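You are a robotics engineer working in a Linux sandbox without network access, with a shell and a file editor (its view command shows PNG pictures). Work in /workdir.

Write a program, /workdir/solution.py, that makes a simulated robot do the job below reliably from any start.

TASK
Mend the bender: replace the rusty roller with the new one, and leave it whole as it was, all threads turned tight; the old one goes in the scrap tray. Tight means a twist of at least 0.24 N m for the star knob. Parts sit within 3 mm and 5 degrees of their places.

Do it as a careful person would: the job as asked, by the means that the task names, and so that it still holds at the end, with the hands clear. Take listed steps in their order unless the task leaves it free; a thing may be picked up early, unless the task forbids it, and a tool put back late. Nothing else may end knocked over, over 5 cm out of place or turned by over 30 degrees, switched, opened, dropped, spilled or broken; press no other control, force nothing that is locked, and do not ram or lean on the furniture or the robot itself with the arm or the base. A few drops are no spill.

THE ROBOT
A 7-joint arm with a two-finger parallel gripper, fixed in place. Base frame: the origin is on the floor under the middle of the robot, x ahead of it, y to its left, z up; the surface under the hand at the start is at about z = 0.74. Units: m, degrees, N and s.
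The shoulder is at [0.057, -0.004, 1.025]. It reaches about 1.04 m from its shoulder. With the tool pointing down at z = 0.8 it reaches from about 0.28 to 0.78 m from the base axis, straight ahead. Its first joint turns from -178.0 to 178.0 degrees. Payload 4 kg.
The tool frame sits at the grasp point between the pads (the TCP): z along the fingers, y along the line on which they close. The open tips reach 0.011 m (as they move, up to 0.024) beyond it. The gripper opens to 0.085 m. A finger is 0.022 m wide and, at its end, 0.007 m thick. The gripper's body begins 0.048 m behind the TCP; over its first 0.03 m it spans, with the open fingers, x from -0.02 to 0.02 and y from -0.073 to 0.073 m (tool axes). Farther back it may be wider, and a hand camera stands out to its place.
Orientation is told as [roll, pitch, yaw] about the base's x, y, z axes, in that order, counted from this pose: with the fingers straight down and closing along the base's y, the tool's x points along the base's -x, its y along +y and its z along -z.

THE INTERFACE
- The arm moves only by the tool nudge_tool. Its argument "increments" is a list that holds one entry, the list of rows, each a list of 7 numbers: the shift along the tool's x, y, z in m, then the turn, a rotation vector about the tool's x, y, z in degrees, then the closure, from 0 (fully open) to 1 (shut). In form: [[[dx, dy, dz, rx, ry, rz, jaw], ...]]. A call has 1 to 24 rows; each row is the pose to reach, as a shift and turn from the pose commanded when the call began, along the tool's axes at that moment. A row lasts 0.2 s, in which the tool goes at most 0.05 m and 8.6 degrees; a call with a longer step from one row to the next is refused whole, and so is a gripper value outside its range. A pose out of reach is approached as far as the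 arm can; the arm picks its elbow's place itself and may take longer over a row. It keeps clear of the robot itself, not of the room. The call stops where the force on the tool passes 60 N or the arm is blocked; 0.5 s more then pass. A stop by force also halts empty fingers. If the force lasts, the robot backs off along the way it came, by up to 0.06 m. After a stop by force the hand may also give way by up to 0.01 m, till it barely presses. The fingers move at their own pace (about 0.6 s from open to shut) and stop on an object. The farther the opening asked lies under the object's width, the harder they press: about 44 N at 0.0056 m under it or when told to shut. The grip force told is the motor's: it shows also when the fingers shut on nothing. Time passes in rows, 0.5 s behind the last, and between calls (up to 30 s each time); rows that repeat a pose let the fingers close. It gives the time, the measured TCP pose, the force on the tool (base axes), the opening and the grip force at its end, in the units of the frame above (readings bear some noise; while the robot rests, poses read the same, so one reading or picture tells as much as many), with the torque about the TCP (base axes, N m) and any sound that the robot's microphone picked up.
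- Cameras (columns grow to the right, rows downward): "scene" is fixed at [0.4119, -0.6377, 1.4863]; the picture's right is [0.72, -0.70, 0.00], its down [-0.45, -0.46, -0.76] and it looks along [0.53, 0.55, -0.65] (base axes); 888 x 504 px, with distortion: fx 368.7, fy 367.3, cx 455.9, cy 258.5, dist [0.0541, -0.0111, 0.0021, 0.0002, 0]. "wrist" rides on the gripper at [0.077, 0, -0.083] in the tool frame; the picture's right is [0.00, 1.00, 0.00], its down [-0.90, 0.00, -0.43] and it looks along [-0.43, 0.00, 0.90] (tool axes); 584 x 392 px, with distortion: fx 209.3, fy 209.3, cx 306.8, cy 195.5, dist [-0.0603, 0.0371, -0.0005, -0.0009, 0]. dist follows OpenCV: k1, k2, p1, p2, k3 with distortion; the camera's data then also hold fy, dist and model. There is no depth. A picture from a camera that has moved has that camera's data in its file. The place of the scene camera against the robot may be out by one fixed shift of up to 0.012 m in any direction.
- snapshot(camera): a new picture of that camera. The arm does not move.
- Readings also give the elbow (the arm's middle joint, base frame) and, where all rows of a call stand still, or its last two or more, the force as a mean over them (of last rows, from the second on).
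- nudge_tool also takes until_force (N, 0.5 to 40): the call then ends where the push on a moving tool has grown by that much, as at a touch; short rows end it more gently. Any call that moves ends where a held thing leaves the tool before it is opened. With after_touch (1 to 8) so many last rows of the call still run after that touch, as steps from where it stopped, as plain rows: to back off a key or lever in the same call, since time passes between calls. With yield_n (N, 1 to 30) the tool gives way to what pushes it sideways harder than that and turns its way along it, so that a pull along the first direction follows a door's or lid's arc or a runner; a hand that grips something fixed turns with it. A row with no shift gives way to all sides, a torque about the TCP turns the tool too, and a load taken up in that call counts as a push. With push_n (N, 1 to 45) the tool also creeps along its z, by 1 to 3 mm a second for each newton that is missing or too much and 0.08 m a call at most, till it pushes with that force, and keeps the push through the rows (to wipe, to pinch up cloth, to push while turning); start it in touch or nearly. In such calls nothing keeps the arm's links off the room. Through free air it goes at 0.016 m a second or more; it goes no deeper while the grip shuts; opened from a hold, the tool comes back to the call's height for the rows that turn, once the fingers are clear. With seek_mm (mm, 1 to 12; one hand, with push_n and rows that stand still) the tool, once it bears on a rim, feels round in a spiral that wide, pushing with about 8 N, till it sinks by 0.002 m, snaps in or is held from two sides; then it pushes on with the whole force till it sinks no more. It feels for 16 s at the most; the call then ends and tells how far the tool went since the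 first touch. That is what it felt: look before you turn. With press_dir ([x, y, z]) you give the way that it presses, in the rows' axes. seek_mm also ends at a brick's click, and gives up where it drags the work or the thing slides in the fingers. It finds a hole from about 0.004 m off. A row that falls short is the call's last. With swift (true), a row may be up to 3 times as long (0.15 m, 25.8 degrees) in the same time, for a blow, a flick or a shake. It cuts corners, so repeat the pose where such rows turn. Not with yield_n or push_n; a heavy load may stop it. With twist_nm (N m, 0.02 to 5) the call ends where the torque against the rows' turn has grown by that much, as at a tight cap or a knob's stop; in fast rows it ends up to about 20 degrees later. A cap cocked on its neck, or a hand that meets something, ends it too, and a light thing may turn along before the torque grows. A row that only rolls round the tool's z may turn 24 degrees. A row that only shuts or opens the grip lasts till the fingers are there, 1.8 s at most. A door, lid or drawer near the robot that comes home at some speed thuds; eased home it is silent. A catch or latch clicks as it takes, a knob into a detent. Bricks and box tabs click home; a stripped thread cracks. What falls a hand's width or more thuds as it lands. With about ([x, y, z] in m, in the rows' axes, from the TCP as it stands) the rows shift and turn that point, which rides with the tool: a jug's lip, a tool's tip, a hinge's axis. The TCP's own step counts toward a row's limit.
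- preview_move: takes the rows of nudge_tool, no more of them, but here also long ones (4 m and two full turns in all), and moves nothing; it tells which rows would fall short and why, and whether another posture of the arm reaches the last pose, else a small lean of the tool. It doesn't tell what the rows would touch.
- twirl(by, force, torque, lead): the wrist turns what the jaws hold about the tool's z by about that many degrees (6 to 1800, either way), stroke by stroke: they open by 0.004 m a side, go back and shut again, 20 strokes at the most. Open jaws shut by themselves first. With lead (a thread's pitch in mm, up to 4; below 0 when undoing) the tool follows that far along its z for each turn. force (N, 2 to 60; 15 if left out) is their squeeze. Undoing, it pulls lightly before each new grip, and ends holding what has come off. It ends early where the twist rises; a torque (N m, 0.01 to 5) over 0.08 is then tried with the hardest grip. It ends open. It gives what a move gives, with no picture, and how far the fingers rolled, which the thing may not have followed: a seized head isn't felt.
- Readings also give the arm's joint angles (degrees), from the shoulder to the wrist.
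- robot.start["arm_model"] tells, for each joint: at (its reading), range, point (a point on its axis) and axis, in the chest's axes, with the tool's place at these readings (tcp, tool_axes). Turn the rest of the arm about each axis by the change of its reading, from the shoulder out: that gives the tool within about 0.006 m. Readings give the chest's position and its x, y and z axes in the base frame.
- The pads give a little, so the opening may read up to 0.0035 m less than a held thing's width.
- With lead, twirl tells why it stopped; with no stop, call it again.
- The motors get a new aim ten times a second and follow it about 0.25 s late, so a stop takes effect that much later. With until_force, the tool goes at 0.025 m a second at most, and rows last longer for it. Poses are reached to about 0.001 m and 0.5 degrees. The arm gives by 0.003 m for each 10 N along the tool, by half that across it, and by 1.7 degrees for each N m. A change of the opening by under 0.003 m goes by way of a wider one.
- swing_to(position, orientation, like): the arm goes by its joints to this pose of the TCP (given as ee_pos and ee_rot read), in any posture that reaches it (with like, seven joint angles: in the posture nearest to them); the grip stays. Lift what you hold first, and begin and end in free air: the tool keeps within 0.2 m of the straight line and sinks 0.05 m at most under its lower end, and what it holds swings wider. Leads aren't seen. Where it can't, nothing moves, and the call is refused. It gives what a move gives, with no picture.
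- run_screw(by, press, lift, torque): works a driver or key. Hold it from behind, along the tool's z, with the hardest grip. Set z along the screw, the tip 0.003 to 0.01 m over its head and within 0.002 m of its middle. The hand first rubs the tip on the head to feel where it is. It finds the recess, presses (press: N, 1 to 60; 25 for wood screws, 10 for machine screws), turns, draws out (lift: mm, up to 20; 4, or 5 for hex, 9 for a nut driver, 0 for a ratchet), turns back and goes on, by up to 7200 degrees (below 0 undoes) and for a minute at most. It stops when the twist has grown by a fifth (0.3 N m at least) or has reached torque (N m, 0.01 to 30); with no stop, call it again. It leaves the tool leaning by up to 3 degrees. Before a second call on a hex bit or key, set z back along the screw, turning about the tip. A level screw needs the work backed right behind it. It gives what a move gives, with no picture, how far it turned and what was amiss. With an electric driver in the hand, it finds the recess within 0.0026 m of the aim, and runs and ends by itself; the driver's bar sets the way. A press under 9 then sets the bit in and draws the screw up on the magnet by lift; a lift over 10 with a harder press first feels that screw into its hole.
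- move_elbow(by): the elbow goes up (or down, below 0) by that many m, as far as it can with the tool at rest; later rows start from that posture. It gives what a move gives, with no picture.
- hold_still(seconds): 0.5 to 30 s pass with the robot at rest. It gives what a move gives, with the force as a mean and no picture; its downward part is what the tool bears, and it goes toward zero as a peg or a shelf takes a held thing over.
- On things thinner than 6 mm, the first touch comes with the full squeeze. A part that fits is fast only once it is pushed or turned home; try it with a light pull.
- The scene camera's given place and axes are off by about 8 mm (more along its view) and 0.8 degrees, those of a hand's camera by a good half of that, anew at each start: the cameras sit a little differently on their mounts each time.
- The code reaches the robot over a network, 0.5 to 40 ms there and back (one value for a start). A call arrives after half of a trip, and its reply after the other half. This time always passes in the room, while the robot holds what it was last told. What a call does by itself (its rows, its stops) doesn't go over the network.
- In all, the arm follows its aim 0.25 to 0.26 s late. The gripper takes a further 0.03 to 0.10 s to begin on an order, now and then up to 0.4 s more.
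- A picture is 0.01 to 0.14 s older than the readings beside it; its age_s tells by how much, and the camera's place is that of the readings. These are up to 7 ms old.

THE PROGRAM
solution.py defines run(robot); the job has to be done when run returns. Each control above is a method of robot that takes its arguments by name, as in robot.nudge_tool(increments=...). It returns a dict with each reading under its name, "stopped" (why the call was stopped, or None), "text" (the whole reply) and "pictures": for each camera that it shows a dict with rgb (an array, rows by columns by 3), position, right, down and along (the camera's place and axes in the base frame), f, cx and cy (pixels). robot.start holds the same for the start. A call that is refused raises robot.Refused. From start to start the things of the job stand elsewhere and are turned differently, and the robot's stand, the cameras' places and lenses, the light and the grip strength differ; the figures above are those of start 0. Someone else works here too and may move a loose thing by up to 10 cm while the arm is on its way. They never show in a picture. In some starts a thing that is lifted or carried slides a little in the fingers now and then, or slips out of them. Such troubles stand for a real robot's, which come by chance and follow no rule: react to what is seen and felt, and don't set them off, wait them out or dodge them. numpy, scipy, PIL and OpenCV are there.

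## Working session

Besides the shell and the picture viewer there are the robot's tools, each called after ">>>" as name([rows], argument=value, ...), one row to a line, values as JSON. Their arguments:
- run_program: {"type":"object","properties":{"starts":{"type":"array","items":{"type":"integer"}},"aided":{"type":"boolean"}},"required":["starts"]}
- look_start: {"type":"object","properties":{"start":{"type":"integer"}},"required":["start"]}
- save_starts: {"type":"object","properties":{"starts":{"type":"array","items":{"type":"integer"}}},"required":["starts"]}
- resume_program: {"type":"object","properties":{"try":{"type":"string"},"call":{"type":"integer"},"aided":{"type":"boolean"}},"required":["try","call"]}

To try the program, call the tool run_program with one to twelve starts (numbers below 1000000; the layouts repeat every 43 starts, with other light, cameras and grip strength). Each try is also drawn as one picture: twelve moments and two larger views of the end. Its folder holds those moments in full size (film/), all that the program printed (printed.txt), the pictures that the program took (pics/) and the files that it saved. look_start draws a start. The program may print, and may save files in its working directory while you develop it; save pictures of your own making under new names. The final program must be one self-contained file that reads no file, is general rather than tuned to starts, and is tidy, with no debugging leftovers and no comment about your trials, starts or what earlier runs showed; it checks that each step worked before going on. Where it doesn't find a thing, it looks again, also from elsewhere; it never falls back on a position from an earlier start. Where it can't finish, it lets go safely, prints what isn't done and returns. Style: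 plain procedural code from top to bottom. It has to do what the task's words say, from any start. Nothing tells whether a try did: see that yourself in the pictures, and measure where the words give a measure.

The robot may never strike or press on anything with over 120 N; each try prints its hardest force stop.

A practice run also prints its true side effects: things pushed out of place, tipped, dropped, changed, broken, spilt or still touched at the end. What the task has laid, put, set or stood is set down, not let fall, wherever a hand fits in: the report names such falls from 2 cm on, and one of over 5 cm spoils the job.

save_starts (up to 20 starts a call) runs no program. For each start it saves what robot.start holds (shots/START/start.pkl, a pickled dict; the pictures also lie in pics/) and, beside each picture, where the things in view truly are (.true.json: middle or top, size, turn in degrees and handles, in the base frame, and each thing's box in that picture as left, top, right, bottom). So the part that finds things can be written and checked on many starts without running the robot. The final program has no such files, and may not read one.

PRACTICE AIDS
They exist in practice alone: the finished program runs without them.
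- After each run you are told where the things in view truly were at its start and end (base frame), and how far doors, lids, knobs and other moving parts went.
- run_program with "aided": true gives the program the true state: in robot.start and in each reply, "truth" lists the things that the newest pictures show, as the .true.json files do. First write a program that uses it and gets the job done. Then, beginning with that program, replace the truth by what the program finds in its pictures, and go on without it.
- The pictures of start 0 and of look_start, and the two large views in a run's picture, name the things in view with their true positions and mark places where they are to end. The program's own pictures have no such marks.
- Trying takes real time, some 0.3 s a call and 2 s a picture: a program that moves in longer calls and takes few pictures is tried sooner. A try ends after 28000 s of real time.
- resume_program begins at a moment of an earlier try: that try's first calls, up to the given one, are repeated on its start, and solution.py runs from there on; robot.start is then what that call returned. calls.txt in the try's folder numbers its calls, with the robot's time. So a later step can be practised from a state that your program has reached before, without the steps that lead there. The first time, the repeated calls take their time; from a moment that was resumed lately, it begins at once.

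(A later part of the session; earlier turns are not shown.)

```bash
cd /workdir; d=$(ls -d runs/* | tail -1); echo $d; cat $d/printed.txt | cut -c1-200 | head -100
```

```text
runs/013_start40
 t 0.0 p [0.0544, -0.4547, 1.0492] r [0.0, 0.0, 0.0] F [-0.4, -0.7, -0.5] T [-0.01, -0.03, -0.02] w 0.0851 g 0.0 j [1, -89] 
go t 4.6 p [0.331, -0.3333, 1.0435] r [-0.2, -0.1, 155.4] F [0.5, 0.6, 0.1] T [0.01, -0.01, 0.01] w 0.0851 g 0.0 j [-35, 15] 
go t 7.5 p [0.4542, -0.2778, 1.0398] r [-0.2, 0.2, -135.2] F [0.2, 0.1, -0.07] T [0.03, -0.01, 0.02] w 0.0851 g 0.0 j [-51, 60] 
go t 10.9 p [0.186, -0.5732, 1.0201] r [-0.2, 0.1, -135.1] F [-0.59, -0.09, -0.07] T [-0.03, 0.0, 0.01] w 0.0851 g 0.0 j [-47, 106] 
go t 15.5 p [0.3883, -0.4938, 0.9673] r [0.1, -0.1, 68.5] F [-0.1, 0.6, 0.3] T [-0.01, 0.02, 0.0] w 0.0851 g 0.0 j [-14, -61] 
go t 17.2 p [0.4189, -0.4829, 0.9598] r [0.0, -0.2, 45.0] F [0.15, 0.13, -0.14] T [-0.02, 0.0, 0.02] w 0.0851 g 0.1 j [-8, -85] 
go t 20.8 p [0.3775, -0.4826, 0.9698] r [0.0, 0.0, 135.2] F [-0.14, -0.1, 0.22] T [-0.02, 0.02, -0.01] w 0.0851 g 0.1 j [-29, 0] 
go t 24.4 p [0.3273, -0.462, 0.9403] r [0.0, 0.0, -135.0] F [0.27, 0.05, 0.05] T [-0.02, 0.0, 0.01] w 0.0851 g 0.0 j [-50, 80] 
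go t 26.1 p [0.3978, -0.5327, 0.9386] r [0.0, 0.0, -135.0] F [0.16, -0.51, 0.22] T [0.01, 0.0, 0.01] w 0.0851 g 0.0 j [-46, 85] 
go t 31.5 p [0.3653, -0.5416, 0.9004] r [0.0, 0.0, 66.6] F [-1.3, -0.1, -0.7] T [0.01, 0.0, -0.01] w 0.0471 g 0.0 j [-16, -60] 
go t 34.2 p [0.357, -0.5451, 0.8892] r [0.0, 0.0, 27.1] F [0.0, 0.08, -0.23] T [0.0, 0.02, 0.02] w 0.0471 g 0.1 j [-6, -94] 
go t 35.9 p [0.3578, -0.5438, 0.8426] r [0.0, 0.0, 27.1] F [0.02, -0.26, -0.39] T [0.03, 0.01, -0.02] w 0.0471 g 0.0 j [-6, -95] 
    kA_at [([0.439, -0.463, 0.827], -135.0, 0), ([0.357, -0.545, 0.827], -135.0, 0)]
stroke t 40.5 p [0.3569, -0.5457, 0.8438] r [-0.2, -0.1, -116.9] F [3.1, -2.4, 1.8] T [0.02, 0.12, 0.02] w 0.0362 g 39.6 j [-57, 98] 
stroke t 48.5 p [0.3576, -0.5443, 0.8446] r [0.2, 0.0, -116.6] F [1.7, 2.9, 1.0] T [-0.06, 0.03, 0.02] w 0.0362 g 39.4 j [-57, 98] 
stroke t 56.5 p [0.3574, -0.5451, 0.8454] r [0.2, -0.1, -116.7] F [2.5, -1.0, 3.3] T [-0.09, -0.18, -0.03] w 0.0362 g 40.1 j [-55, 99] 
stroke t 64.6 p [0.3572, -0.5452, 0.8462] r [0.2, 0.1, -116.9] F [0.4, 0.7, 0.6] T [0.03, -0.02, -0.03] w 0.0362 g 40.1 j [-55, 98] 
stroke t 72.5 p [0.3571, -0.545, 0.8471] r [0.1, -0.2, -116.8] F [-0.2, -0.6, 1.5] T [-0.04, -0.02, 0.02] w 0.0362 g 39.9 j [-56, 98] 
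stroke t 80.5 p [0.3571, -0.5451, 0.8473] r [0.1, -0.2, -116.9] F [-0.9, -2.3, -1.3] T [0.01, -0.02, 0.01] w 0.0356 g 39.6 j [-60, 97] 
stroke t 88.4 p [0.3575, -0.5449, 0.848] r [0.2, -0.1, -117.0] F [0.6, -0.5, -2.7] T [-0.02, 0.02, -0.02] w 0.0356 g 39.3 j [-58, 97] 
stroke t 96.4 p [0.3574, -0.5443, 0.8487] r [0.2, -0.1, -116.8] F [1.2, 1.5, 0.3] T [-0.01, 0.0, 0.0] w 0.0356 g 39.5 j [-58, 98] 
stroke t 104.3 p [0.3572, -0.5446, 0.8495] r [0.2, -0.2, -116.9] F [1.7, -2.0, 0.4] T [0.0, -0.06, -0.05] w 0.0356 g 39.9 j [-58, 97] 
pull t 105.5 p [0.3572, -0.5447, 0.8495] r [0.2, -0.1, -116.9] F [3.35, -3.84, -7.55] T [-0.12, -0.09, -0.03] w 0.0356 g 39.1 j [-58, 97] 
back t 106.2 p [0.3572, -0.5446, 0.8495] r [0.2, -0.2, -116.9] F [2.0, -1.8, 0.2] T [-0.01, -0.04, 0.01] w 0.0356 g 39.4 j [-58, 97] 
stroke t 114.2 p [0.3572, -0.5446, 0.8501] r [0.2, -0.1, -117.0] F [1.1, 0.2, -0.2] T [-0.03, -0.03, 0.0] w 0.0356 g 39.4 j [-54, 99] 
pull t 115.3 p [0.3568, -0.5449, 0.8559] r [0.2, -0.2, -117.1] F [0.07, 0.12, -0.03] T [-0.01, -0.01, -0.01] w 0.0356 g 39.7 j [-54, 99] 
go t 116.8 p [0.3568, -0.5454, 0.8722] r [0.2, -0.1, -117.1] F [0.6, 0.4, 0.5] T [-0.01, -0.03, -0.01] w 0.0356 g 39.6 j [-55, 100] 
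    kA_off [([0.439, -0.463, 0.827], -135.0, 0), ([0.356, -0.546, 0.856], -132.0, 0)]
go t 118.0 p [0.3571, -0.5449, 0.8721] r [0.1, -0.2, -135.0] F [-0.2, -0.4, 0.7] T [0.01, -0.04, 0.01] w 0.0356 g 39.7 j [-51, 83] 
OFFSET (0, 0.003)
go t 119.1 p [0.3589, -0.5425, 0.8663] r [0.2, -0.2, -134.9] F [0.16, 0.13, -0.19] T [0.0, 0.02, -0.01] w 0.0356 g 39.6 j [-51, 82] 
down t 121.0 p [0.3595, -0.5433, 0.8609] r [0.1, -0.2, -134.9] F [0.6, 0.5, 0.4] T [0.0, 0.03, 0.02] w 0.0356 g 38.9 j [-50, 82] stopped in row 7: TOUCH's line, 
    err [6.000e-04 3.000e-03 8.609e-01]
go t 121.9 p [0.3596, -0.5432, 0.8652] r [0.2, -0.2, -134.9] F [-0.1, 0.4, -0.3] T [-0.01, 0.01, -0.01] w 0.0356 g 39.3 j [-50, 83] 
OFFSET (0, 0.002)
go t 123.0 p [0.359, -0.5439, 0.8652] r [0.2, -0.2, -134.9] F [0.1, -0.03, -0.56] T [0.0, -0.04, 0.02] w 0.0356 g 38.9 j [-50, 83] 
down t 125.8 p [0.3576, -0.5447, 0.8506] r [0.2, -0.3, -135.0] F [-1.4, -2.4, 1.3] T [0.02, 0.02, 0.01] w 0.0356 g 39.7 j [-50, 82] stopped in row 11: TOUCH's line,
    err [2.000e-04 7.000e-04 8.506e-01]
    k1 [([0.439, -0.463, 0.827], -135.0, 0), ([0.357, -0.545, 0.834], -149.0, 0)]
go t 127.2 p [0.3585, -0.5432, 0.8652] r [0.2, -0.1, -134.9] F [0.3, -0.5, -0.3] T [0.01, -0.02, 0.01] w 0.0356 g 39.5 j [-50, 83] 
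OFFSET (0, 0.0012)
go t 128.4 p [0.3579, -0.5443, 0.8653] r [0.2, -0.2, -134.9] F [0.05, 0.08, 0.02] T [-0.02, 0.0, 0.01] w 0.0356 g 39.7 j [-50, 83] 
down t 131.3 p [0.3578, -0.5448, 0.8505] r [0.1, 0.1, -135.0] F [-0.2, -0.4, -0.5] T [-0.03, 0.06, -0.01] w 0.0356 g 39.7 j [-49, 83] stopped in row 12: TOUCH's line,
    err [4.000e-04 7.000e-04 8.505e-01]
go t 132.6 p [0.3576, -0.5444, 0.865] r [0.1, 0.3, -135.0] F [0.1, -0.8, 0.1] T [0.0, 0.01, 0.01] w 0.0356 g 39.6 j [-50, 84] 
OFFSET (0.002, 0)
go t 133.7 p [0.358, -0.547, 0.8648] r [0.1, 0.2, -135.0] F [0.2, 0.13, -0.69] T [-0.02, -0.02, 0.02] w 0.0356 g 39.8 j [-50, 84] 
down t 135.5 p [0.3579, -0.5454, 0.8588] r [0.1, 0.3, -135.0] F [-0.7, 0.7, -1.3] T [0.04, 0.03, -0.03] w 0.0356 g 39.4 j [-49, 84] stopped in row 6: TOUCH's line, 
    err [9.000e-04 4.000e-04 8.588e-01]
    k3 [([0.439, -0.463, 0.827], -135.0, 0), ([0.358, -0.546, 0.843], -149.0, 0)]
go t 136.4 p [0.3588, -0.546, 0.8676] r [0.1, 0.2, -135.0] F [0.7, 0.1, -0.1] T [-0.03, 0.02, 0.0] w 0.0356 g 39.1 j [-49, 84] 
OFFSET (0.0012, 0)
go t 137.6 p [0.3578, -0.5455, 0.8676] r [0.1, 0.2, -135.0] F [0.25, -0.2, -0.14] T [0.0, -0.05, 0.03] w 0.0356 g 39.6 j [-49, 84] 
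down t 140.2 p [0.3576, -0.5447, 0.8507] r [0.1, 0.2, -135.0] F [-0.1, -0.4, 0.4] T [0.01, -0.01, -0.02] w 0.0356 g 39.6 j [-49, 83] stopped in row 10: TOUCH's line,
    err [2.000e-04 7.000e-04 8.507e-01]
go t 141.5 p [0.3578, -0.5463, 0.8659] r [0.2, 0.3, -135.0] F [0.4, 1.1, -0.6] T [-0.06, -0.04, -0.02] w 0.0356 g 40.1 j [-49, 84] 
OFFSET (-0.0012, 0)
go t 142.6 p [0.3568, -0.545, 0.8656] r [0.1, 0.3, -135.0] F [0.26, 0.35, -0.27] T [0.0, 0.01, -0.03] w 0.0356 g 39.4 j [-49, 84] 
down t 145.0 p [0.3574, -0.5446, 0.8507] r [0.3, 0.3, -134.9] F [3.7, -3.7, -3.3] T [-0.1, -0.06, -0.02] w 0.0356 g 39.2 j [-48, 83] stopped in row 10: TOUCH's line,
    err [-0.000e+00  6.000e-04  8.507e-01]
    k5 [([0.439, -0.463, 0.827], -135.0, 0), ([0.357, -0.545, 0.834], -149.0, 0)]
go t 146.4 p [0.3554, -0.5432, 0.8677] r [0.1, 0.2, -135.0] F [0.2, 0.1, 0.6] T [-0.01, 0.04, 0.01] w 0.0356 g 39.5 j [-49, 84] 
OFFSET (0, -0.0012)
go t 147.5 p [0.3551, -0.5457, 0.8679] r [0.1, 0.3, -135.0] F [-0.09, -0.14, -0.17] T [-0.02, -0.03, -0.03] w 0.0356 g 39.6 j [-48, 84] 
down t 150.2 p [0.3572, -0.5449, 0.8507] r [0.1, 0.3, -134.9] F [1.6, 2.2, 1.4] T [0.05, 0.0, 0.02] w 0.0356 g 39.6 j [-48, 84] stopped in row 11: TOUCH's line,
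    err [1.000e-04 2.000e-04 8.507e-01]
go t 151.6 p [0.3559, -0.5456, 0.8654] r [0.1, 0.2, -135.0] F [0.1, -0.3, 0.9] T [0.06, -0.01, -0.03] w 0.0356 g 39.1 j [-48, 84] 
OFFSET (0.0025, 0)
go t 152.7 p [0.3583, -0.5466, 0.866] r [0.1, 0.3, -135.0] F [0.24, -0.13, -0.5] T [0.01, 0.01, 0.07] w 0.0356 g 39.5 j [-48, 84] 
down t 154.4 p [0.358, -0.546, 0.8603] r [0.0, 0.3, -135.0] F [-0.2, 1.5, 0.1] T [-0.01, 0.0, 0.0] w 0.0356 g 39.5 j [-48, 84] stopped in row 6: TOUCH's line, 
    err [0.0014 0.     0.8603]
    k7 [([0.439, -0.463, 0.827], -135.0, 0), ([0.358, -0.546, 0.844], -148.0, 0)]
seek t 157.7 p [0.3574, -0.545, 0.851] r [0.1, 0.0, -135.1] F [-1.77, 1.58, 5.0] T [0.0, -0.02, 0.01] w 0.0356 g 39.2 j [-47, 84] stopped in row 3: it sank and bears again, or is held from two sides; 
      {'the tool went since the first touch': [-0.001, 0.0015, -0.0099]}
press t 158.8 p [0.3574, -0.545, 0.851] r [0.1, 0.0, -135.1] F [0.14, -0.26, 0.18] T [0.04, -0.02, -0.01] w 0.0356 g 39.2 j [-47, 84] 
stroke t 162.4 p [0.3569, -0.5454, 0.85] r [-0.1, 0.2, 8.9] F [-1.8, 2.6, -0.4] T [-0.03, -0.03, 0.01] w 0.0356 g 39.6 j [58, -82] 
    k1_0 [([0.439, -0.463, 0.827], -135.0, 0), ([0.357, -0.545, 0.834], -4.0, 0)]
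back t 167.9 p [0.3575, -0.5451, 0.8493] r [0.0, 0.0, -135.0] F [-0.1, -0.2, 0.3] T [0.02, -0.01, -0.02] w 0.0356 g 39.5 j [-57, 80] 
stroke t 172.2 p [0.3572, -0.5451, 0.8485] r [-0.2, 0.1, 8.9] F [-0.3, 0.0, -2.8] T [-0.01, 0.01, -0.06] w 0.0356 g 39.2 j [59, -82] 
back t 178.2 p [0.3574, -0.5449, 0.8499] r [0.2, 0.2, -135.0] F [-0.1, 1.1, 1.4] T [0.03, 0.0, 0.01] w 0.0356 g 39.7 j [-57, 80] 
stroke t 181.8 p [0.357, -0.5449, 0.849] r [-0.2, 0.0, 8.7] F [-1.9, -1.3, 2.2] T [-0.01, 0.05, 0.01] w 0.0356 g 38.9 j [59, -82] 
back t 187.2 p [0.3576, -0.5445, 0.8481] r [0.2, 0.0, -135.0] F [-0.1, -0.7, -0.1] T [-0.04, 0.02, -0.04] w 0.0356 g 40.1 j [-57, 79] 
stroke t 190.7 p [0.3566, -0.5452, 0.8472] r [0.0, 0.3, 8.5] F [-4.0, 0.2, -0.2] T [0.01, -0.04, 0.02] w 0.0356 g 39.8 j [58, -83] 
    k1_3 [([0.439, -0.463, 0.827], -135.0, 0), ([0.357, -0.545, 0.831], 68.0, 0)]
back t 196.2 p [0.3569, -0.5454, 0.847] r [0.1, -0.1, -135.0] F [0.4, -0.4, 0.4] T [-0.01, 0.0, 0.01] w 0.0356 g 39.3 j [-57, 80] 
stroke t 199.7 p [0.3577, -0.5451, 0.8463] r [-0.1, 0.1, 8.9] F [-1.5, 0.4, -0.2] T [0.0, 0.04, 0.04] w 0.0356 g 39.6 j [59, -82] 
back t 205.2 p [0.3572, -0.5452, 0.8462] r [0.2, 0.1, -135.0] F [0.7, -0.2, 0.1] T [-0.01, -0.01, 0.01] w 0.0356 g 39.2 j [-57, 80] 
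stroke t 209.5 p [0.3573, -0.5449, 0.8455] r [-0.1, 0.0, 8.9] F [1.4, -2.0, -1.9] T [0.04, 0.02, -0.06] w 0.0356 g 39.7 j [58, -82] 
back t 215.6 p [0.3575, -0.5446, 0.846] r [0.1, 0.0, -135.2] F [0.7, 1.3, 0.7] T [0.02, 0.0, -0.02] w 0.0356 g 39.8 j [-57, 79] 
stroke t 219.1 p [0.3568, -0.545, 0.8453] r [-0.1, 0.1, 8.7] F [-3.4, 0.3, -0.5] T [-0.01, -0.02, 0.04] w 0.0356 g 39.3 j [59, -82] 
    k1_6 [([0.439, -0.463, 0.827], -135.0, 0), ([0.357, -0.545, 0.829], 140.0, 0)]
back t 224.4 p [0.3575, -0.5446, 0.8454] r [0.1, 0.1, -135.0] F [0.0, -0.8, 0.1] T [-0.01, -0.01, 0.0] w 0.0356 g 40.2 j [-57, 80] 
stroke t 228.7 p [0.3567, -0.5451, 0.8445] r [-0.3, -0.1, 9.0] F [-0.1, -0.2, -1.2] T [-0.05, -0.02, -0.01] w 0.0356 g 39.2 j [59, -82] 
back t 234.1 p [0.3577, -0.5445, 0.8452] r [-0.1, 0.0, -135.1] F [-2.4, 1.1, 0.4] T [-0.06, -0.09, -0.02] w 0.0356 g 39.7 j [-57, 80] 
stroke t 237.6 p [0.3566, -0.5451, 0.8446] r [-0.2, 0.0, 8.7] F [-3.8, -1.1, 0.1] T [-0.05, 0.03, 0.03] w 0.0356 g 39.8 j [59, -82] 
back t 243.7 p [0.3575, -0.5447, 0.8442] r [0.2, -0.1, -134.9] F [-0.1, 1.2, 1.8] T [0.0, 0.02, -0.02] w 0.0356 g 39.8 j [-57, 79] 
stroke t 247.2 p [0.3571, -0.5451, 0.8434] r [-0.1, 0.1, 9.0] F [-1.8, -1.9, 2.2] T [-0.01, 0.0, 0.02] w 0.0356 g 39.9 j [58, -82] 
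    k1_9 [([0.439, -0.463, 0.827], -135.0, 0), ([0.357, -0.545, 0.827], -147.0, 0)]
back t 252.2 p [0.3577, -0.5447, 0.8424] r [0.1, 0.0, -135.0] F [-2.2, 2.6, 0.4] T [0.03, 0.0, -0.03] w 0.0356 g 39.6 j [-57, 79] 
stroke t 253.2 p [0.3579, -0.5448, 0.8423] r [0.0, 0.1, -149.3] F [1.3, 0.1, 0.6] T [-0.09, 0.1, -0.09] w 0.0351 g 39.9 j [-48, 69] stopped in row 2: the torque grew by the amount asked; the commanded
```

```bash
cd /workdir && ls && cat lib2.py && cat vis0.py && ls runs runs/013_start40
```

```text
grid.py
lib.py
lib2.py
mont.py
pics
runs
shots
solution.py
start0
tab.py
v
vis0.py
import numpy as np, cv2, pickle
from scipy.spatial.transform import Rotation as Rot
R0=np.diag([-1.,1.,-1.])
S={}
def V(*a): return np.array(a,float)
def orient(roll=0,pitch=0,yaw=0):
    return Rot.from_euler('xyz',[roll,pitch,yaw],degrees=True).as_matrix()@R0
def pose(r=None):
    r=r or S['r']
    return np.array(r['ee_pos'],float),orient(*r['ee_rot'])
def note(r,tag='',sync=False):
    S['r']=r
    if sync or 'cmd' not in S: S['cmd']=pose(r)
    print(tag,'t',r['time_s'],'p',r['ee_pos'],'r',r['ee_rot'],'F',r.get('mean force',r['force']),'T',r['torque'],'w',r['width'],'g',r['grasp_force'],'j',[round(x) for x in r.get('joint angles')][2::4],(r['stopped'] or '')[:120].replace('the force on the tool changed by as much as was asked; the commanded pose now lies on the row','TOUCH'))
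    known={"joints allow a turn about the tool's z of",'stopped','text','time_s','ee_pos','ee_rot','force','mean force','torque','width','grasp_force','joint angles','elbow','chest position','chest axes','truth','pictures','arm_model'}
    ex={k:v for k,v in r.items() if k not in known and not k.startswith('stopped')}
    if ex: print('     ',ex)
    return r
def rows_(robot,rows,tag='rows',**kw):
    rows=[[float(x) for x in row] for row in rows]
    p,Q=S['cmd']; l=np.array(rows[-1])
    r=robot.nudge_tool(increments=[rows],**kw)
    Q1=Q@Rot.from_rotvec(l[3:6],degrees=True).as_matrix(); a=np.array(kw.get('about',[0,0,0]))
    S['cmd']=(p+Q@l[:3]+Q@a-Q1@a,Q1); S['jaw']=l[6]
    note(r,tag,sync='push_n' in kw or 'yield_n' in kw or bool(r['stopped']))
    if r['stopped'] and "row's line" in r['stopped'] and np.linalg.norm(l[:3])>0:
        d=Q@l[:3]; u=d/np.linalg.norm(d)
        S['cmd']=(p+u*((pose()[0]-p)@u),Q)
    return r
def yaw_now():
    p,Q=S['cmd']; y=Rot.from_matrix(Q@R0).as_euler('xyz',degrees=True)[2]
    g=np.degrees(np.arctan2(p[1],p[0]-0.06))-180+S['r']['joint angles'][6]
    return y+360*round((g-y)/360)
def go(robot,p,yaw,jaw=None,step=0.04,tag='go',hold=0,**kw):
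    if jaw is not None: S['jaw']=jaw
    p=np.array(p,float)
    while True:
        p0,Q=S['cmd']; y0=yaw_now()
        n=max(1,int(np.ceil(max(np.linalg.norm(p-p0)/step,abs(yaw-y0)/8))))
        m=min(n,24-hold,20 if abs(yaw-y0)>160 else 24)
        rows=[[*(Q.T@(p-p0)*k/n),*Rot.from_matrix(Q.T@orient(0,0,y0+(yaw-y0)*k/n)).as_rotvec(degrees=True),S['jaw']] for k in range(1,m+1)]
        if m==n: rows+=[rows[-1]]*hold
        r=rows_(robot,rows,tag,**kw)
        if r['stopped']: return r
        if m==n:
            if np.linalg.norm(pose()[0]-p)>0.003 and abs(r['force'][2])<6 and tag!='fix':
                S['cmd']=pose(); return go(robot,p,yaw,step=step,tag='fix',hold=max(hold,2))
            return r
def snap(robot,name,cam='wrist',show=None):
    r=robot.snapshot(camera=cam)
    pic=r['pictures'][cam]
    pickle.dump(dict(pic=pic,ee_pos=S['r']['ee_pos'],ee_rot=S['r']['ee_rot'],width=S['r']['width'],truth=r.get('truth')),open(name+'.pkl','wb'))
    cv2.imwrite(name+'.png',pic['rgb'][...,::-1])
    if show: print('   ',name,[(t['centre'],t['yaw'],t['tilt']) for t in tr(r,show)])
    return r
def tr(r,name):
    return [t for t in r.get('truth',[]) if t['name']==name]
def grip(robot,jaw):
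    return rows_(robot,[[0,0,0,0,0,0,jaw]],'grip')
def J(w): return 1-w/0.0853
def survey(robot):
    note(robot.start); S['jaw']=0
    b=tr(robot.start,'bridge bar')[0]
    phi=b['yaw']+90; c=np.array(b['centre']); c[2]=0
    M=Rot.from_euler('z',phi,degrees=True).as_matrix()
    for i,(q,y) in enumerate([((-0.12,0.20,1.04),-90),((-0.10,-0.2,1.02),-90),((0.0,0.03,0.96),-270),((-0.03,0.0,0.97),-180),((-0.08,-0.02,0.94),-90),((0.02,-0.02,0.94),-90)]):
        go(robot,c+M@q,phi+y,hold=3)
        snap(robot,f'cal{i}')
    return c,M,phi
import numpy as np, cv2, pickle
from scipy.spatial.transform import Rotation as Rot
def load(f): return pickle.load(open(f,'rb'))
def cam(pic,cal=np.zeros(6)):
    A=np.array([pic['right'],pic['down'],pic['along']],float).T
    U,_,Vt=np.linalg.svd(A); A=U@Vt
    return np.array(pic['position'])+A@cal[:3], A@Rot.from_rotvec(cal[3:]).as_matrix()
def project(pic,P,cal=np.zeros(6)):
    C,A=cam(pic,cal)
    q=(np.asarray(P)-C)@A
    z=np.maximum(q[...,2],1e-6)
    x,y=q[...,0]/z,q[...,1]/z
    k1,k2,p1,p2,k3=pic['dist']
    r2=x*x+y*y
    s=1+r2*(k1+r2*(k2+r2*k3))
    u=(x*s+2*p1*x*y+p2*(r2+2*x*x))*pic['f']+pic['cx']
    v=(y*s+p1*(r2+2*y*y)+2*p2*x*y)*pic['fy']+pic['cy']
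    out=np.stack([u,v],-1); out[r2>4]=-1000
    return out
def ortho(pic,z,c,half,res,cal=np.zeros(6)):
    g=np.arange(-half,half+1e-9,res)
    X,Y=np.meshgrid(c[0]+g,c[1]-g)
    uv=project(pic,np.stack([X,Y,X*0+z],-1),cal).astype(np.float32)
    return cv2.remap(pic['rgb'],uv[...,0],uv[...,1],cv2.INTER_CUBIC)
runs:
002_start1
005_start1
006_start1
007_start1
008_start1
009_start1
010_start1
011_start1
012_start1
013_start40

runs/013_start40:
cal0.pkl
cal0.png
cal1.pkl
cal1.png
cal2.pkl
cal2.png
cal3.pkl
cal3.png
cal4.pkl
cal4.png
cal5.pkl
cal5.png
calls.txt
film
film.png
k1.pkl
k1.png
k1_0.pkl
k1_0.png
k1_10.pkl
k1_10.png
k1_3.pkl
k1_3.png
k1_6.pkl
k1_6.png
k1_9.pkl
k1_9.png
k1_tight.pkl
k1_tight.png
k3.pkl
k3.png
k5.pkl
k5.png
k7.pkl
k7.png
kA_at.pkl
kA_at.png
kA_off.pkl
kA_off.png
pics
printed.txt
solution.py
```

```bash
cd /workdir && cat solution.py | tail -90; cat grid.py; ls shots/0 shots/0/pics; cat shots/0/pics/*scene.true.json
```

```text
    Q1=Q@Rot.from_rotvec(l[3:6],degrees=True).as_matrix(); a=np.array(kw.get('about',[0,0,0]))
    S['cmd']=(p+Q@l[:3]+Q@a-Q1@a,Q1); S['jaw']=l[6]
    note(r,tag,sync='push_n' in kw or 'yield_n' in kw or bool(r['stopped']))
    if r['stopped'] and "row's line" in r['stopped'] and np.linalg.norm(l[:3])>0:
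        d=Q@l[:3]; u=d/np.linalg.norm(d)
        S['cmd']=(p+u*((pose()[0]-p)@u),Q)
    return r
def yaw_now():
    p,Q=S['cmd']; y=Rot.from_matrix(Q@R0).as_euler('xyz',degrees=True)[2]
    g=np.degrees(np.arctan2(p[1],p[0]-0.06))-180+S['r']['joint angles'][6]
    return y+360*round((g-y)/360)
def go(robot,p,yaw,jaw=None,step=0.04,tag='go',hold=0,**kw):
    if jaw is not None: S['jaw']=jaw
    p=np.array(p,float)
    while True:
        p0,Q=S['cmd']; y0=yaw_now()
        n=max(1,int(np.ceil(max(np.linalg.norm(p-p0)/step,abs(yaw-y0)/8))))
        m=min(n,24-hold,20 if abs(yaw-y0)>160 else 24)
        rows=[[*(Q.T@(p-p0)*k/n),*Rot.from_matrix(Q.T@orient(0,0,y0+(yaw-y0)*k/n)).as_rotvec(degrees=True),S['jaw']] for k in range(1,m+1)]
        if m==n: rows+=[rows[-1]]*hold
        r=rows_(robot,rows,tag,**kw)
        if r['stopped']: return r
        if m==n:
            if np.linalg.norm(pose()[0]-p)>0.003 and abs(r['force'][2])<6 and tag!='fix':
                S['cmd']=pose(); return go(robot,p,yaw,step=step,tag='fix',hold=max(hold,2))
            return r
def snap(robot,name,cam='wrist',show=None):
    r=robot.snapshot(camera=cam)
    pic=r['pictures'][cam]
    pickle.dump(dict(pic=pic,ee_pos=S['r']['ee_pos'],ee_rot=S['r']['ee_rot'],width=S['r']['width'],truth=r.get('truth')),open(name+'.pkl','wb'))
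    cv2.imwrite(name+'.png',pic['rgb'][...,::-1])
    if show: print('   ',name,[(t['centre'],t['yaw'],t['tilt']) for t in tr(r,show)])
    return r
def tr(r,name):
    return [t for t in r.get('truth',[]) if t['name']==name]
def grip(robot,jaw):
    return rows_(robot,[[0,0,0,0,0,0,jaw]],'grip')
def J(w): return 1-w/0.0853
def survey(robot):
    note(robot.start); S['jaw']=0
    b=tr(robot.start,'bridge bar')[0]
    phi=b['yaw']+90; c=np.array(b['centre']); c[2]=0
    M=Rot.from_euler('z',phi,degrees=True).as_matrix()
    for i,(q,y) in enumerate([((-0.12,0.20,1.04),-90),((-0.10,-0.2,1.02),-90),((0.0,0.03,0.96),-270),((-0.03,0.0,0.97),-180),((-0.08,-0.02,0.94),-90),((0.02,-0.02,0.94),-90)]):
        go(robot,c+M@q,phi+y,hold=3)
        snap(robot,f'cal{i}')
    return c,M,phi
def run(robot):
    c,M,phi=survey(robot)
    A=c+M@[0,-0.058,0]
    y0=phi-270-18+0
    op=J(0.047)
    go(robot,A+[0,0,0.89],y0,jaw=op,hold=2)
    go(robot,A+[0,0,0.843],y0,step=0.015,hold=2)
    snap(robot,'kA_at',show='star knob')
    for i in range(14):
        rows=[] if i==0 else [[0,0,0,0,0,0,op]]+[[0,0,0,0,0,24*k,op] for k in range(1,10)]
        a=216 if i else 0
        rows+=[[0,0,0,0,0,a,1]]+[[0,0,0,0,0,a-24*k,1] for k in range(1,10)]+[[0,0,-0.00075,0,0,a-216,1]]
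        r=rows_(robot,rows,'stroke')
        if i>=8:
            z=pose()[0][2]
            r=rows_(robot,[[0,0,-0.005,0,0,0,1]]*3,'pull')
            if pose()[0][2]-z>0.003: break
            r=rows_(robot,[[0,0,0.005,0,0,0,1]],'back')
    y1=y0+216
    go(robot,A+[0,0,0.872],y1,step=0.004,until_force=8)
    snap(robot,'kA_off',show='star knob')
    go(robot,A+[0,0,0.872],phi-90)
    y1=phi-90
    for i,off in enumerate([(0,0.003),(0,0.002),(0,0.0012),(0.002,0),(0.0012,0),(-0.0012,0),(0,-0.0012),(0.0025,0)]):
        print('OFFSET',off)
        p=A+M@[*off,0]
        go(robot,p+[0,0,0.866],y1,hold=2,step=0.03)
        go(robot,p+[0,0,0.84],y1,step=0.002,until_force=5,tag='down')
        print('    err',np.round(M.T@(pose()[0]-A),4))
        if i%2: snap(robot,f'k{i}',show='star knob')
        if i<7: go(robot,p+[0,0,0.866],y1,step=0.005)
    if pose()[0][2]>0.857:
        r=rows_(robot,[[0]*6+[1]]*3,'seek',push_n=8,seek_mm=3)
    rows_(robot,[[0,0,0.0005,0,0,0,1]]*3,'press')
    for i in range(14):
        r=rows_(robot,[[0,0,0,0,0,24*k,1] for k in range(1,10)],'stroke',twist_nm=0.15)
        if i%3==0 or r['stopped']: snap(robot,f'k1_{i}',show='star knob')
        if r['stopped']: break
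        rows_(robot,[[0,0,0,0,0,0,op]]+[[0,0,0,0,0,-24*k,op] for k in range(1,10)]+[[0,0,0.00075,0,0,-216,op],[0,0,0.00075,0,0,-216,1]],'back')
    for i in range(10):
        r=rows_(robot,[[0,0,0,0,0,3,1]]*3,'tight')
        if abs(r['torque'][2])>0.5: break
    snap(robot,'k1_tight',show='star knob')
import sys,cv2,numpy as np
out,cols,sc=sys.argv[1],int(sys.argv[2]),float(sys.argv[3])
ims=[]
for f in sys.argv[4:]:
    im=cv2.resize(cv2.imread(f),None,fx=sc,fy=sc,interpolation=cv2.INTER_CUBIC if sc>1 else cv2.INTER_AREA)
    cv2.putText(im,'/'.join(f.split('/')[-3:]),(4,14),0,0.45,(0,255,0),1)
    ims.append(im)
H=max(i.shape[0] for i in ims);W=max(i.shape[1] for i in ims)
ims=[cv2.copyMakeBorder(i,0,H-i.shape[0],0,W-i.shape[1],0) for i in ims]
while len(ims)%cols: ims.append(ims[0]*0)
cv2.imwrite(out,np.vstack([np.hstack(ims[i:i+cols]) for i in range(0,len(ims),cols)]))
shots/0:
pics
start.pkl

shots/0/pics:
000_scene.json
000_scene.png
000_scene.true.json
000_wrist.json
000_wrist.png
000_wrist.true.json
{"time_s": 0.0, "things": [{"name": "roller", "centre": [0.688, 0.083, 0.776], "size": [0.052, 0.052, 0.032], "yaw": -90.0, "tilt": 0, "foot_top_z": [0.76, 0.792], "box": [331, 278, 351, 298]}, {"name": "brass collar", "centre": [0.688, 0.083, 0.799], "size": [0.03, 0.03, 0.014], "yaw": -90.0, "tilt": 0, "foot_top_z": [0.792, 0.806]}, {"name": "roller", "centre": [0.58, 0.256, 0.756], "size": [0.052, 0.052, 0.032], "yaw": -32.0, "tilt": 0, "foot_top_z": [0.74, 0.772], "box": [265, 270, 289, 291]}, {"name": "bridge bar", "centre": [0.688, 0.025, 0.811], "size": [0.164, 0.03, 0.008], "yaw": -90.0, "tilt": 0, "foot_top_z": [0.807, 0.815], "box": [330, 275, 376, 310]}, {"name": "star knob", "centre": [0.688, 0.083, 0.827], "size": [0.036, 0.034, 0.024], "yaw": -90.0, "tilt":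 0, "foot_top_z": [0.815, 0.839], "box": [331, 266, 346, 280]}, {"name": "star knob", "centre": [0.688, -0.033, 0.827], "size": [0.036, 0.034, 0.024], "yaw": -90.0, "tilt": 0, "foot_top_z": [0.815, 0.839], "box": [356, 288, 372, 303]}, {"name": "rusty roller", "centre": [0.688, -0.033, 0.776], "size": [0.052, 0.052, 0.032], "yaw": -90.0, "tilt": 0, "foot_top_z": [0.76, 0.792], "box": [355, 302, 378, 323]}, {"name": "scrap tray", "top": [0.698, -0.305, 0.744], "size": [0.144, 0.114], "yaw": -90.0}]}
```

```bash
cd /workdir && python3 grid.py v/g.png 3 1 runs/013_start40/cal?.png && python3 grid.py v/g2.png 3 0.7 shots/{0,3,7,12,20,40}/pics/000_scene.png; cat runs/013_start40/printed.txt | head -30
```

```text
 t 0.0 p [0.0544, -0.4547, 1.0492] r [0.0, 0.0, 0.0] F [-0.4, -0.7, -0.5] T [-0.01, -0.03, -0.02] w 0.0851 g 0.0 j [1, -89] 
go t 4.6 p [0.331, -0.3333, 1.0435] r [-0.2, -0.1, 155.4] F [0.5, 0.6, 0.1] T [0.01, -0.01, 0.01] w 0.0851 g 0.0 j [-35, 15] 
go t 7.5 p [0.4542, -0.2778, 1.0398] r [-0.2, 0.2, -135.2] F [0.2, 0.1, -0.07] T [0.03, -0.01, 0.02] w 0.0851 g 0.0 j [-51, 60] 
go t 10.9 p [0.186, -0.5732, 1.0201] r [-0.2, 0.1, -135.1] F [-0.59, -0.09, -0.07] T [-0.03, 0.0, 0.01] w 0.0851 g 0.0 j [-47, 106] 
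go t 15.5 p [0.3883, -0.4938, 0.9673] r [0.1, -0.1, 68.5] F [-0.1, 0.6, 0.3] T [-0.01, 0.02, 0.0] w 0.0851 g 0.0 j [-14, -61] 
go t 17.2 p [0.4189, -0.4829, 0.9598] r [0.0, -0.2, 45.0] F [0.15, 0.13, -0.14] T [-0.02, 0.0, 0.02] w 0.0851 g 0.1 j [-8, -85] 
go t 20.8 p [0.3775, -0.4826, 0.9698] r [0.0, 0.0, 135.2] F [-0.14, -0.1, 0.22] T [-0.02, 0.02, -0.01] w 0.0851 g 0.1 j [-29, 0] 
go t 24.4 p [0.3273, -0.462, 0.9403] r [0.0, 0.0, -135.0] F [0.27, 0.05, 0.05] T [-0.02, 0.0, 0.01] w 0.0851 g 0.0 j [-50, 80] 
go t 26.1 p [0.3978, -0.5327, 0.9386] r [0.0, 0.0, -135.0] F [0.16, -0.51, 0.22] T [0.01, 0.0, 0.01] w 0.0851 g 0.0 j [-46, 85] 
go t 31.5 p [0.3653, -0.5416, 0.9004] r [0.0, 0.0, 66.6] F [-1.3, -0.1, -0.7] T [0.01, 0.0, -0.01] w 0.0471 g 0.0 j [-16, -60] 
go t 34.2 p [0.357, -0.5451, 0.8892] r [0.0, 0.0, 27.1] F [0.0, 0.08, -0.23] T [0.0, 0.02, 0.02] w 0.0471 g 0.1 j [-6, -94] 
go t 35.9 p [0.3578, -0.5438, 0.8426] r [0.0, 0.0, 27.1] F [0.02, -0.26, -0.39] T [0.03, 0.01, -0.02] w 0.0471 g 0.0 j [-6, -95] 
    kA_at [([0.439, -0.463, 0.827], -135.0, 0), ([0.357, -0.545, 0.827], -135.0, 0)]
stroke t 40.5 p [0.3569, -0.5457, 0.8438] r [-0.2, -0.1, -116.9] F [3.1, -2.4, 1.8] T [0.02, 0.12, 0.02] w 0.0362 g 39.6 j [-57, 98] 
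stroke t 48.5 p [0.3576, -0.5443, 0.8446] r [0.2, 0.0, -116.6] F [1.7, 2.9, 1.0] T [-0.06, 0.03, 0.02] w 0.0362 g 39.4 j [-57, 98] 
stroke t 56.5 p [0.3574, -0.5451, 0.8454] r [0.2, -0.1, -116.7] F [2.5, -1.0, 3.3] T [-0.09, -0.18, -0.03] w 0.0362 g 40.1 j [-55, 99] 
stroke t 64.6 p [0.3572, -0.5452, 0.8462] r [0.2, 0.1, -116.9] F [0.4, 0.7, 0.6] T [0.03, -0.02, -0.03] w 0.0362 g 40.1 j [-55, 98] 
stroke t 72.5 p [0.3571, -0.545, 0.8471] r [0.1, -0.2, -116.8] F [-0.2, -0.6, 1.5] T [-0.04, -0.02, 0.02] w 0.0362 g 39.9 j [-56, 98] 
stroke t 80.5 p [0.3571, -0.5451, 0.8473] r [0.1, -0.2, -116.9] F [-0.9, -2.3, -1.3] T [0.01, -0.02, 0.01] w 0.0356 g 39.6 j [-60, 97] 
stroke t 88.4 p [0.3575, -0.5449, 0.848] r [0.2, -0.1, -117.0] F [0.6, -0.5, -2.7] T [-0.02, 0.02, -0.02] w 0.0356 g 39.3 j [-58, 97] 
stroke t 96.4 p [0.3574, -0.5443, 0.8487] r [0.2, -0.1, -116.8] F [1.2, 1.5, 0.3] T [-0.01, 0.0, 0.0] w 0.0356 g 39.5 j [-58, 98] 
stroke t 104.3 p [0.3572, -0.5446, 0.8495] r [0.2, -0.2, -116.9] F [1.7, -2.0, 0.4] T [0.0, -0.06, -0.05] w 0.0356 g 39.9 j [-58, 97] 
pull t 105.5 p [0.3572, -0.5447, 0.8495] r [0.2, -0.1, -116.9] F [3.35, -3.84, -7.55] T [-0.12, -0.09, -0.03] w 0.0356 g 39.1 j [-58, 97] 
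back t 106.2 p [0.3572, -0.5446, 0.8495] r [0.2, -0.2, -116.9] F [2.0, -1.8, 0.2] T [-0.01, -0.04, 0.01] w 0.0356 g 39.4 j [-58, 97] 
stroke t 114.2 p [0.3572, -0.5446, 0.8501] r [0.2, -0.1, -117.0] F [1.1, 0.2, -0.2] T [-0.03, -0.03, 0.0] w 0.0356 g 39.4 j [-54, 99] 
pull t 115.3 p [0.3568, -0.5449, 0.8559] r [0.2, -0.2, -117.1] F [0.07, 0.12, -0.03] T [-0.01, -0.01, -0.01] w 0.0356 g 39.7 j [-54, 99] 
go t 116.8 p [0.3568, -0.5454, 0.8722] r [0.2, -0.1, -117.1] F [0.6, 0.4, 0.5] T [-0.01, -0.03, -0.01] w 0.0356 g 39.6 j [-55, 100] 
    kA_off [([0.439, -0.463, 0.827], -135.0, 0), ([0.356, -0.546, 0.856], -132.0, 0)]
go t 118.0 p [0.3571, -0.5449, 0.8721] r [0.1, -0.2, -135.0] F [-0.2, -0.4, 0.7] T [0.01, -0.04, 0.01] w 0.0356 g 39.7 j [-51, 83] 
OFFSET (0, 0.003)
```

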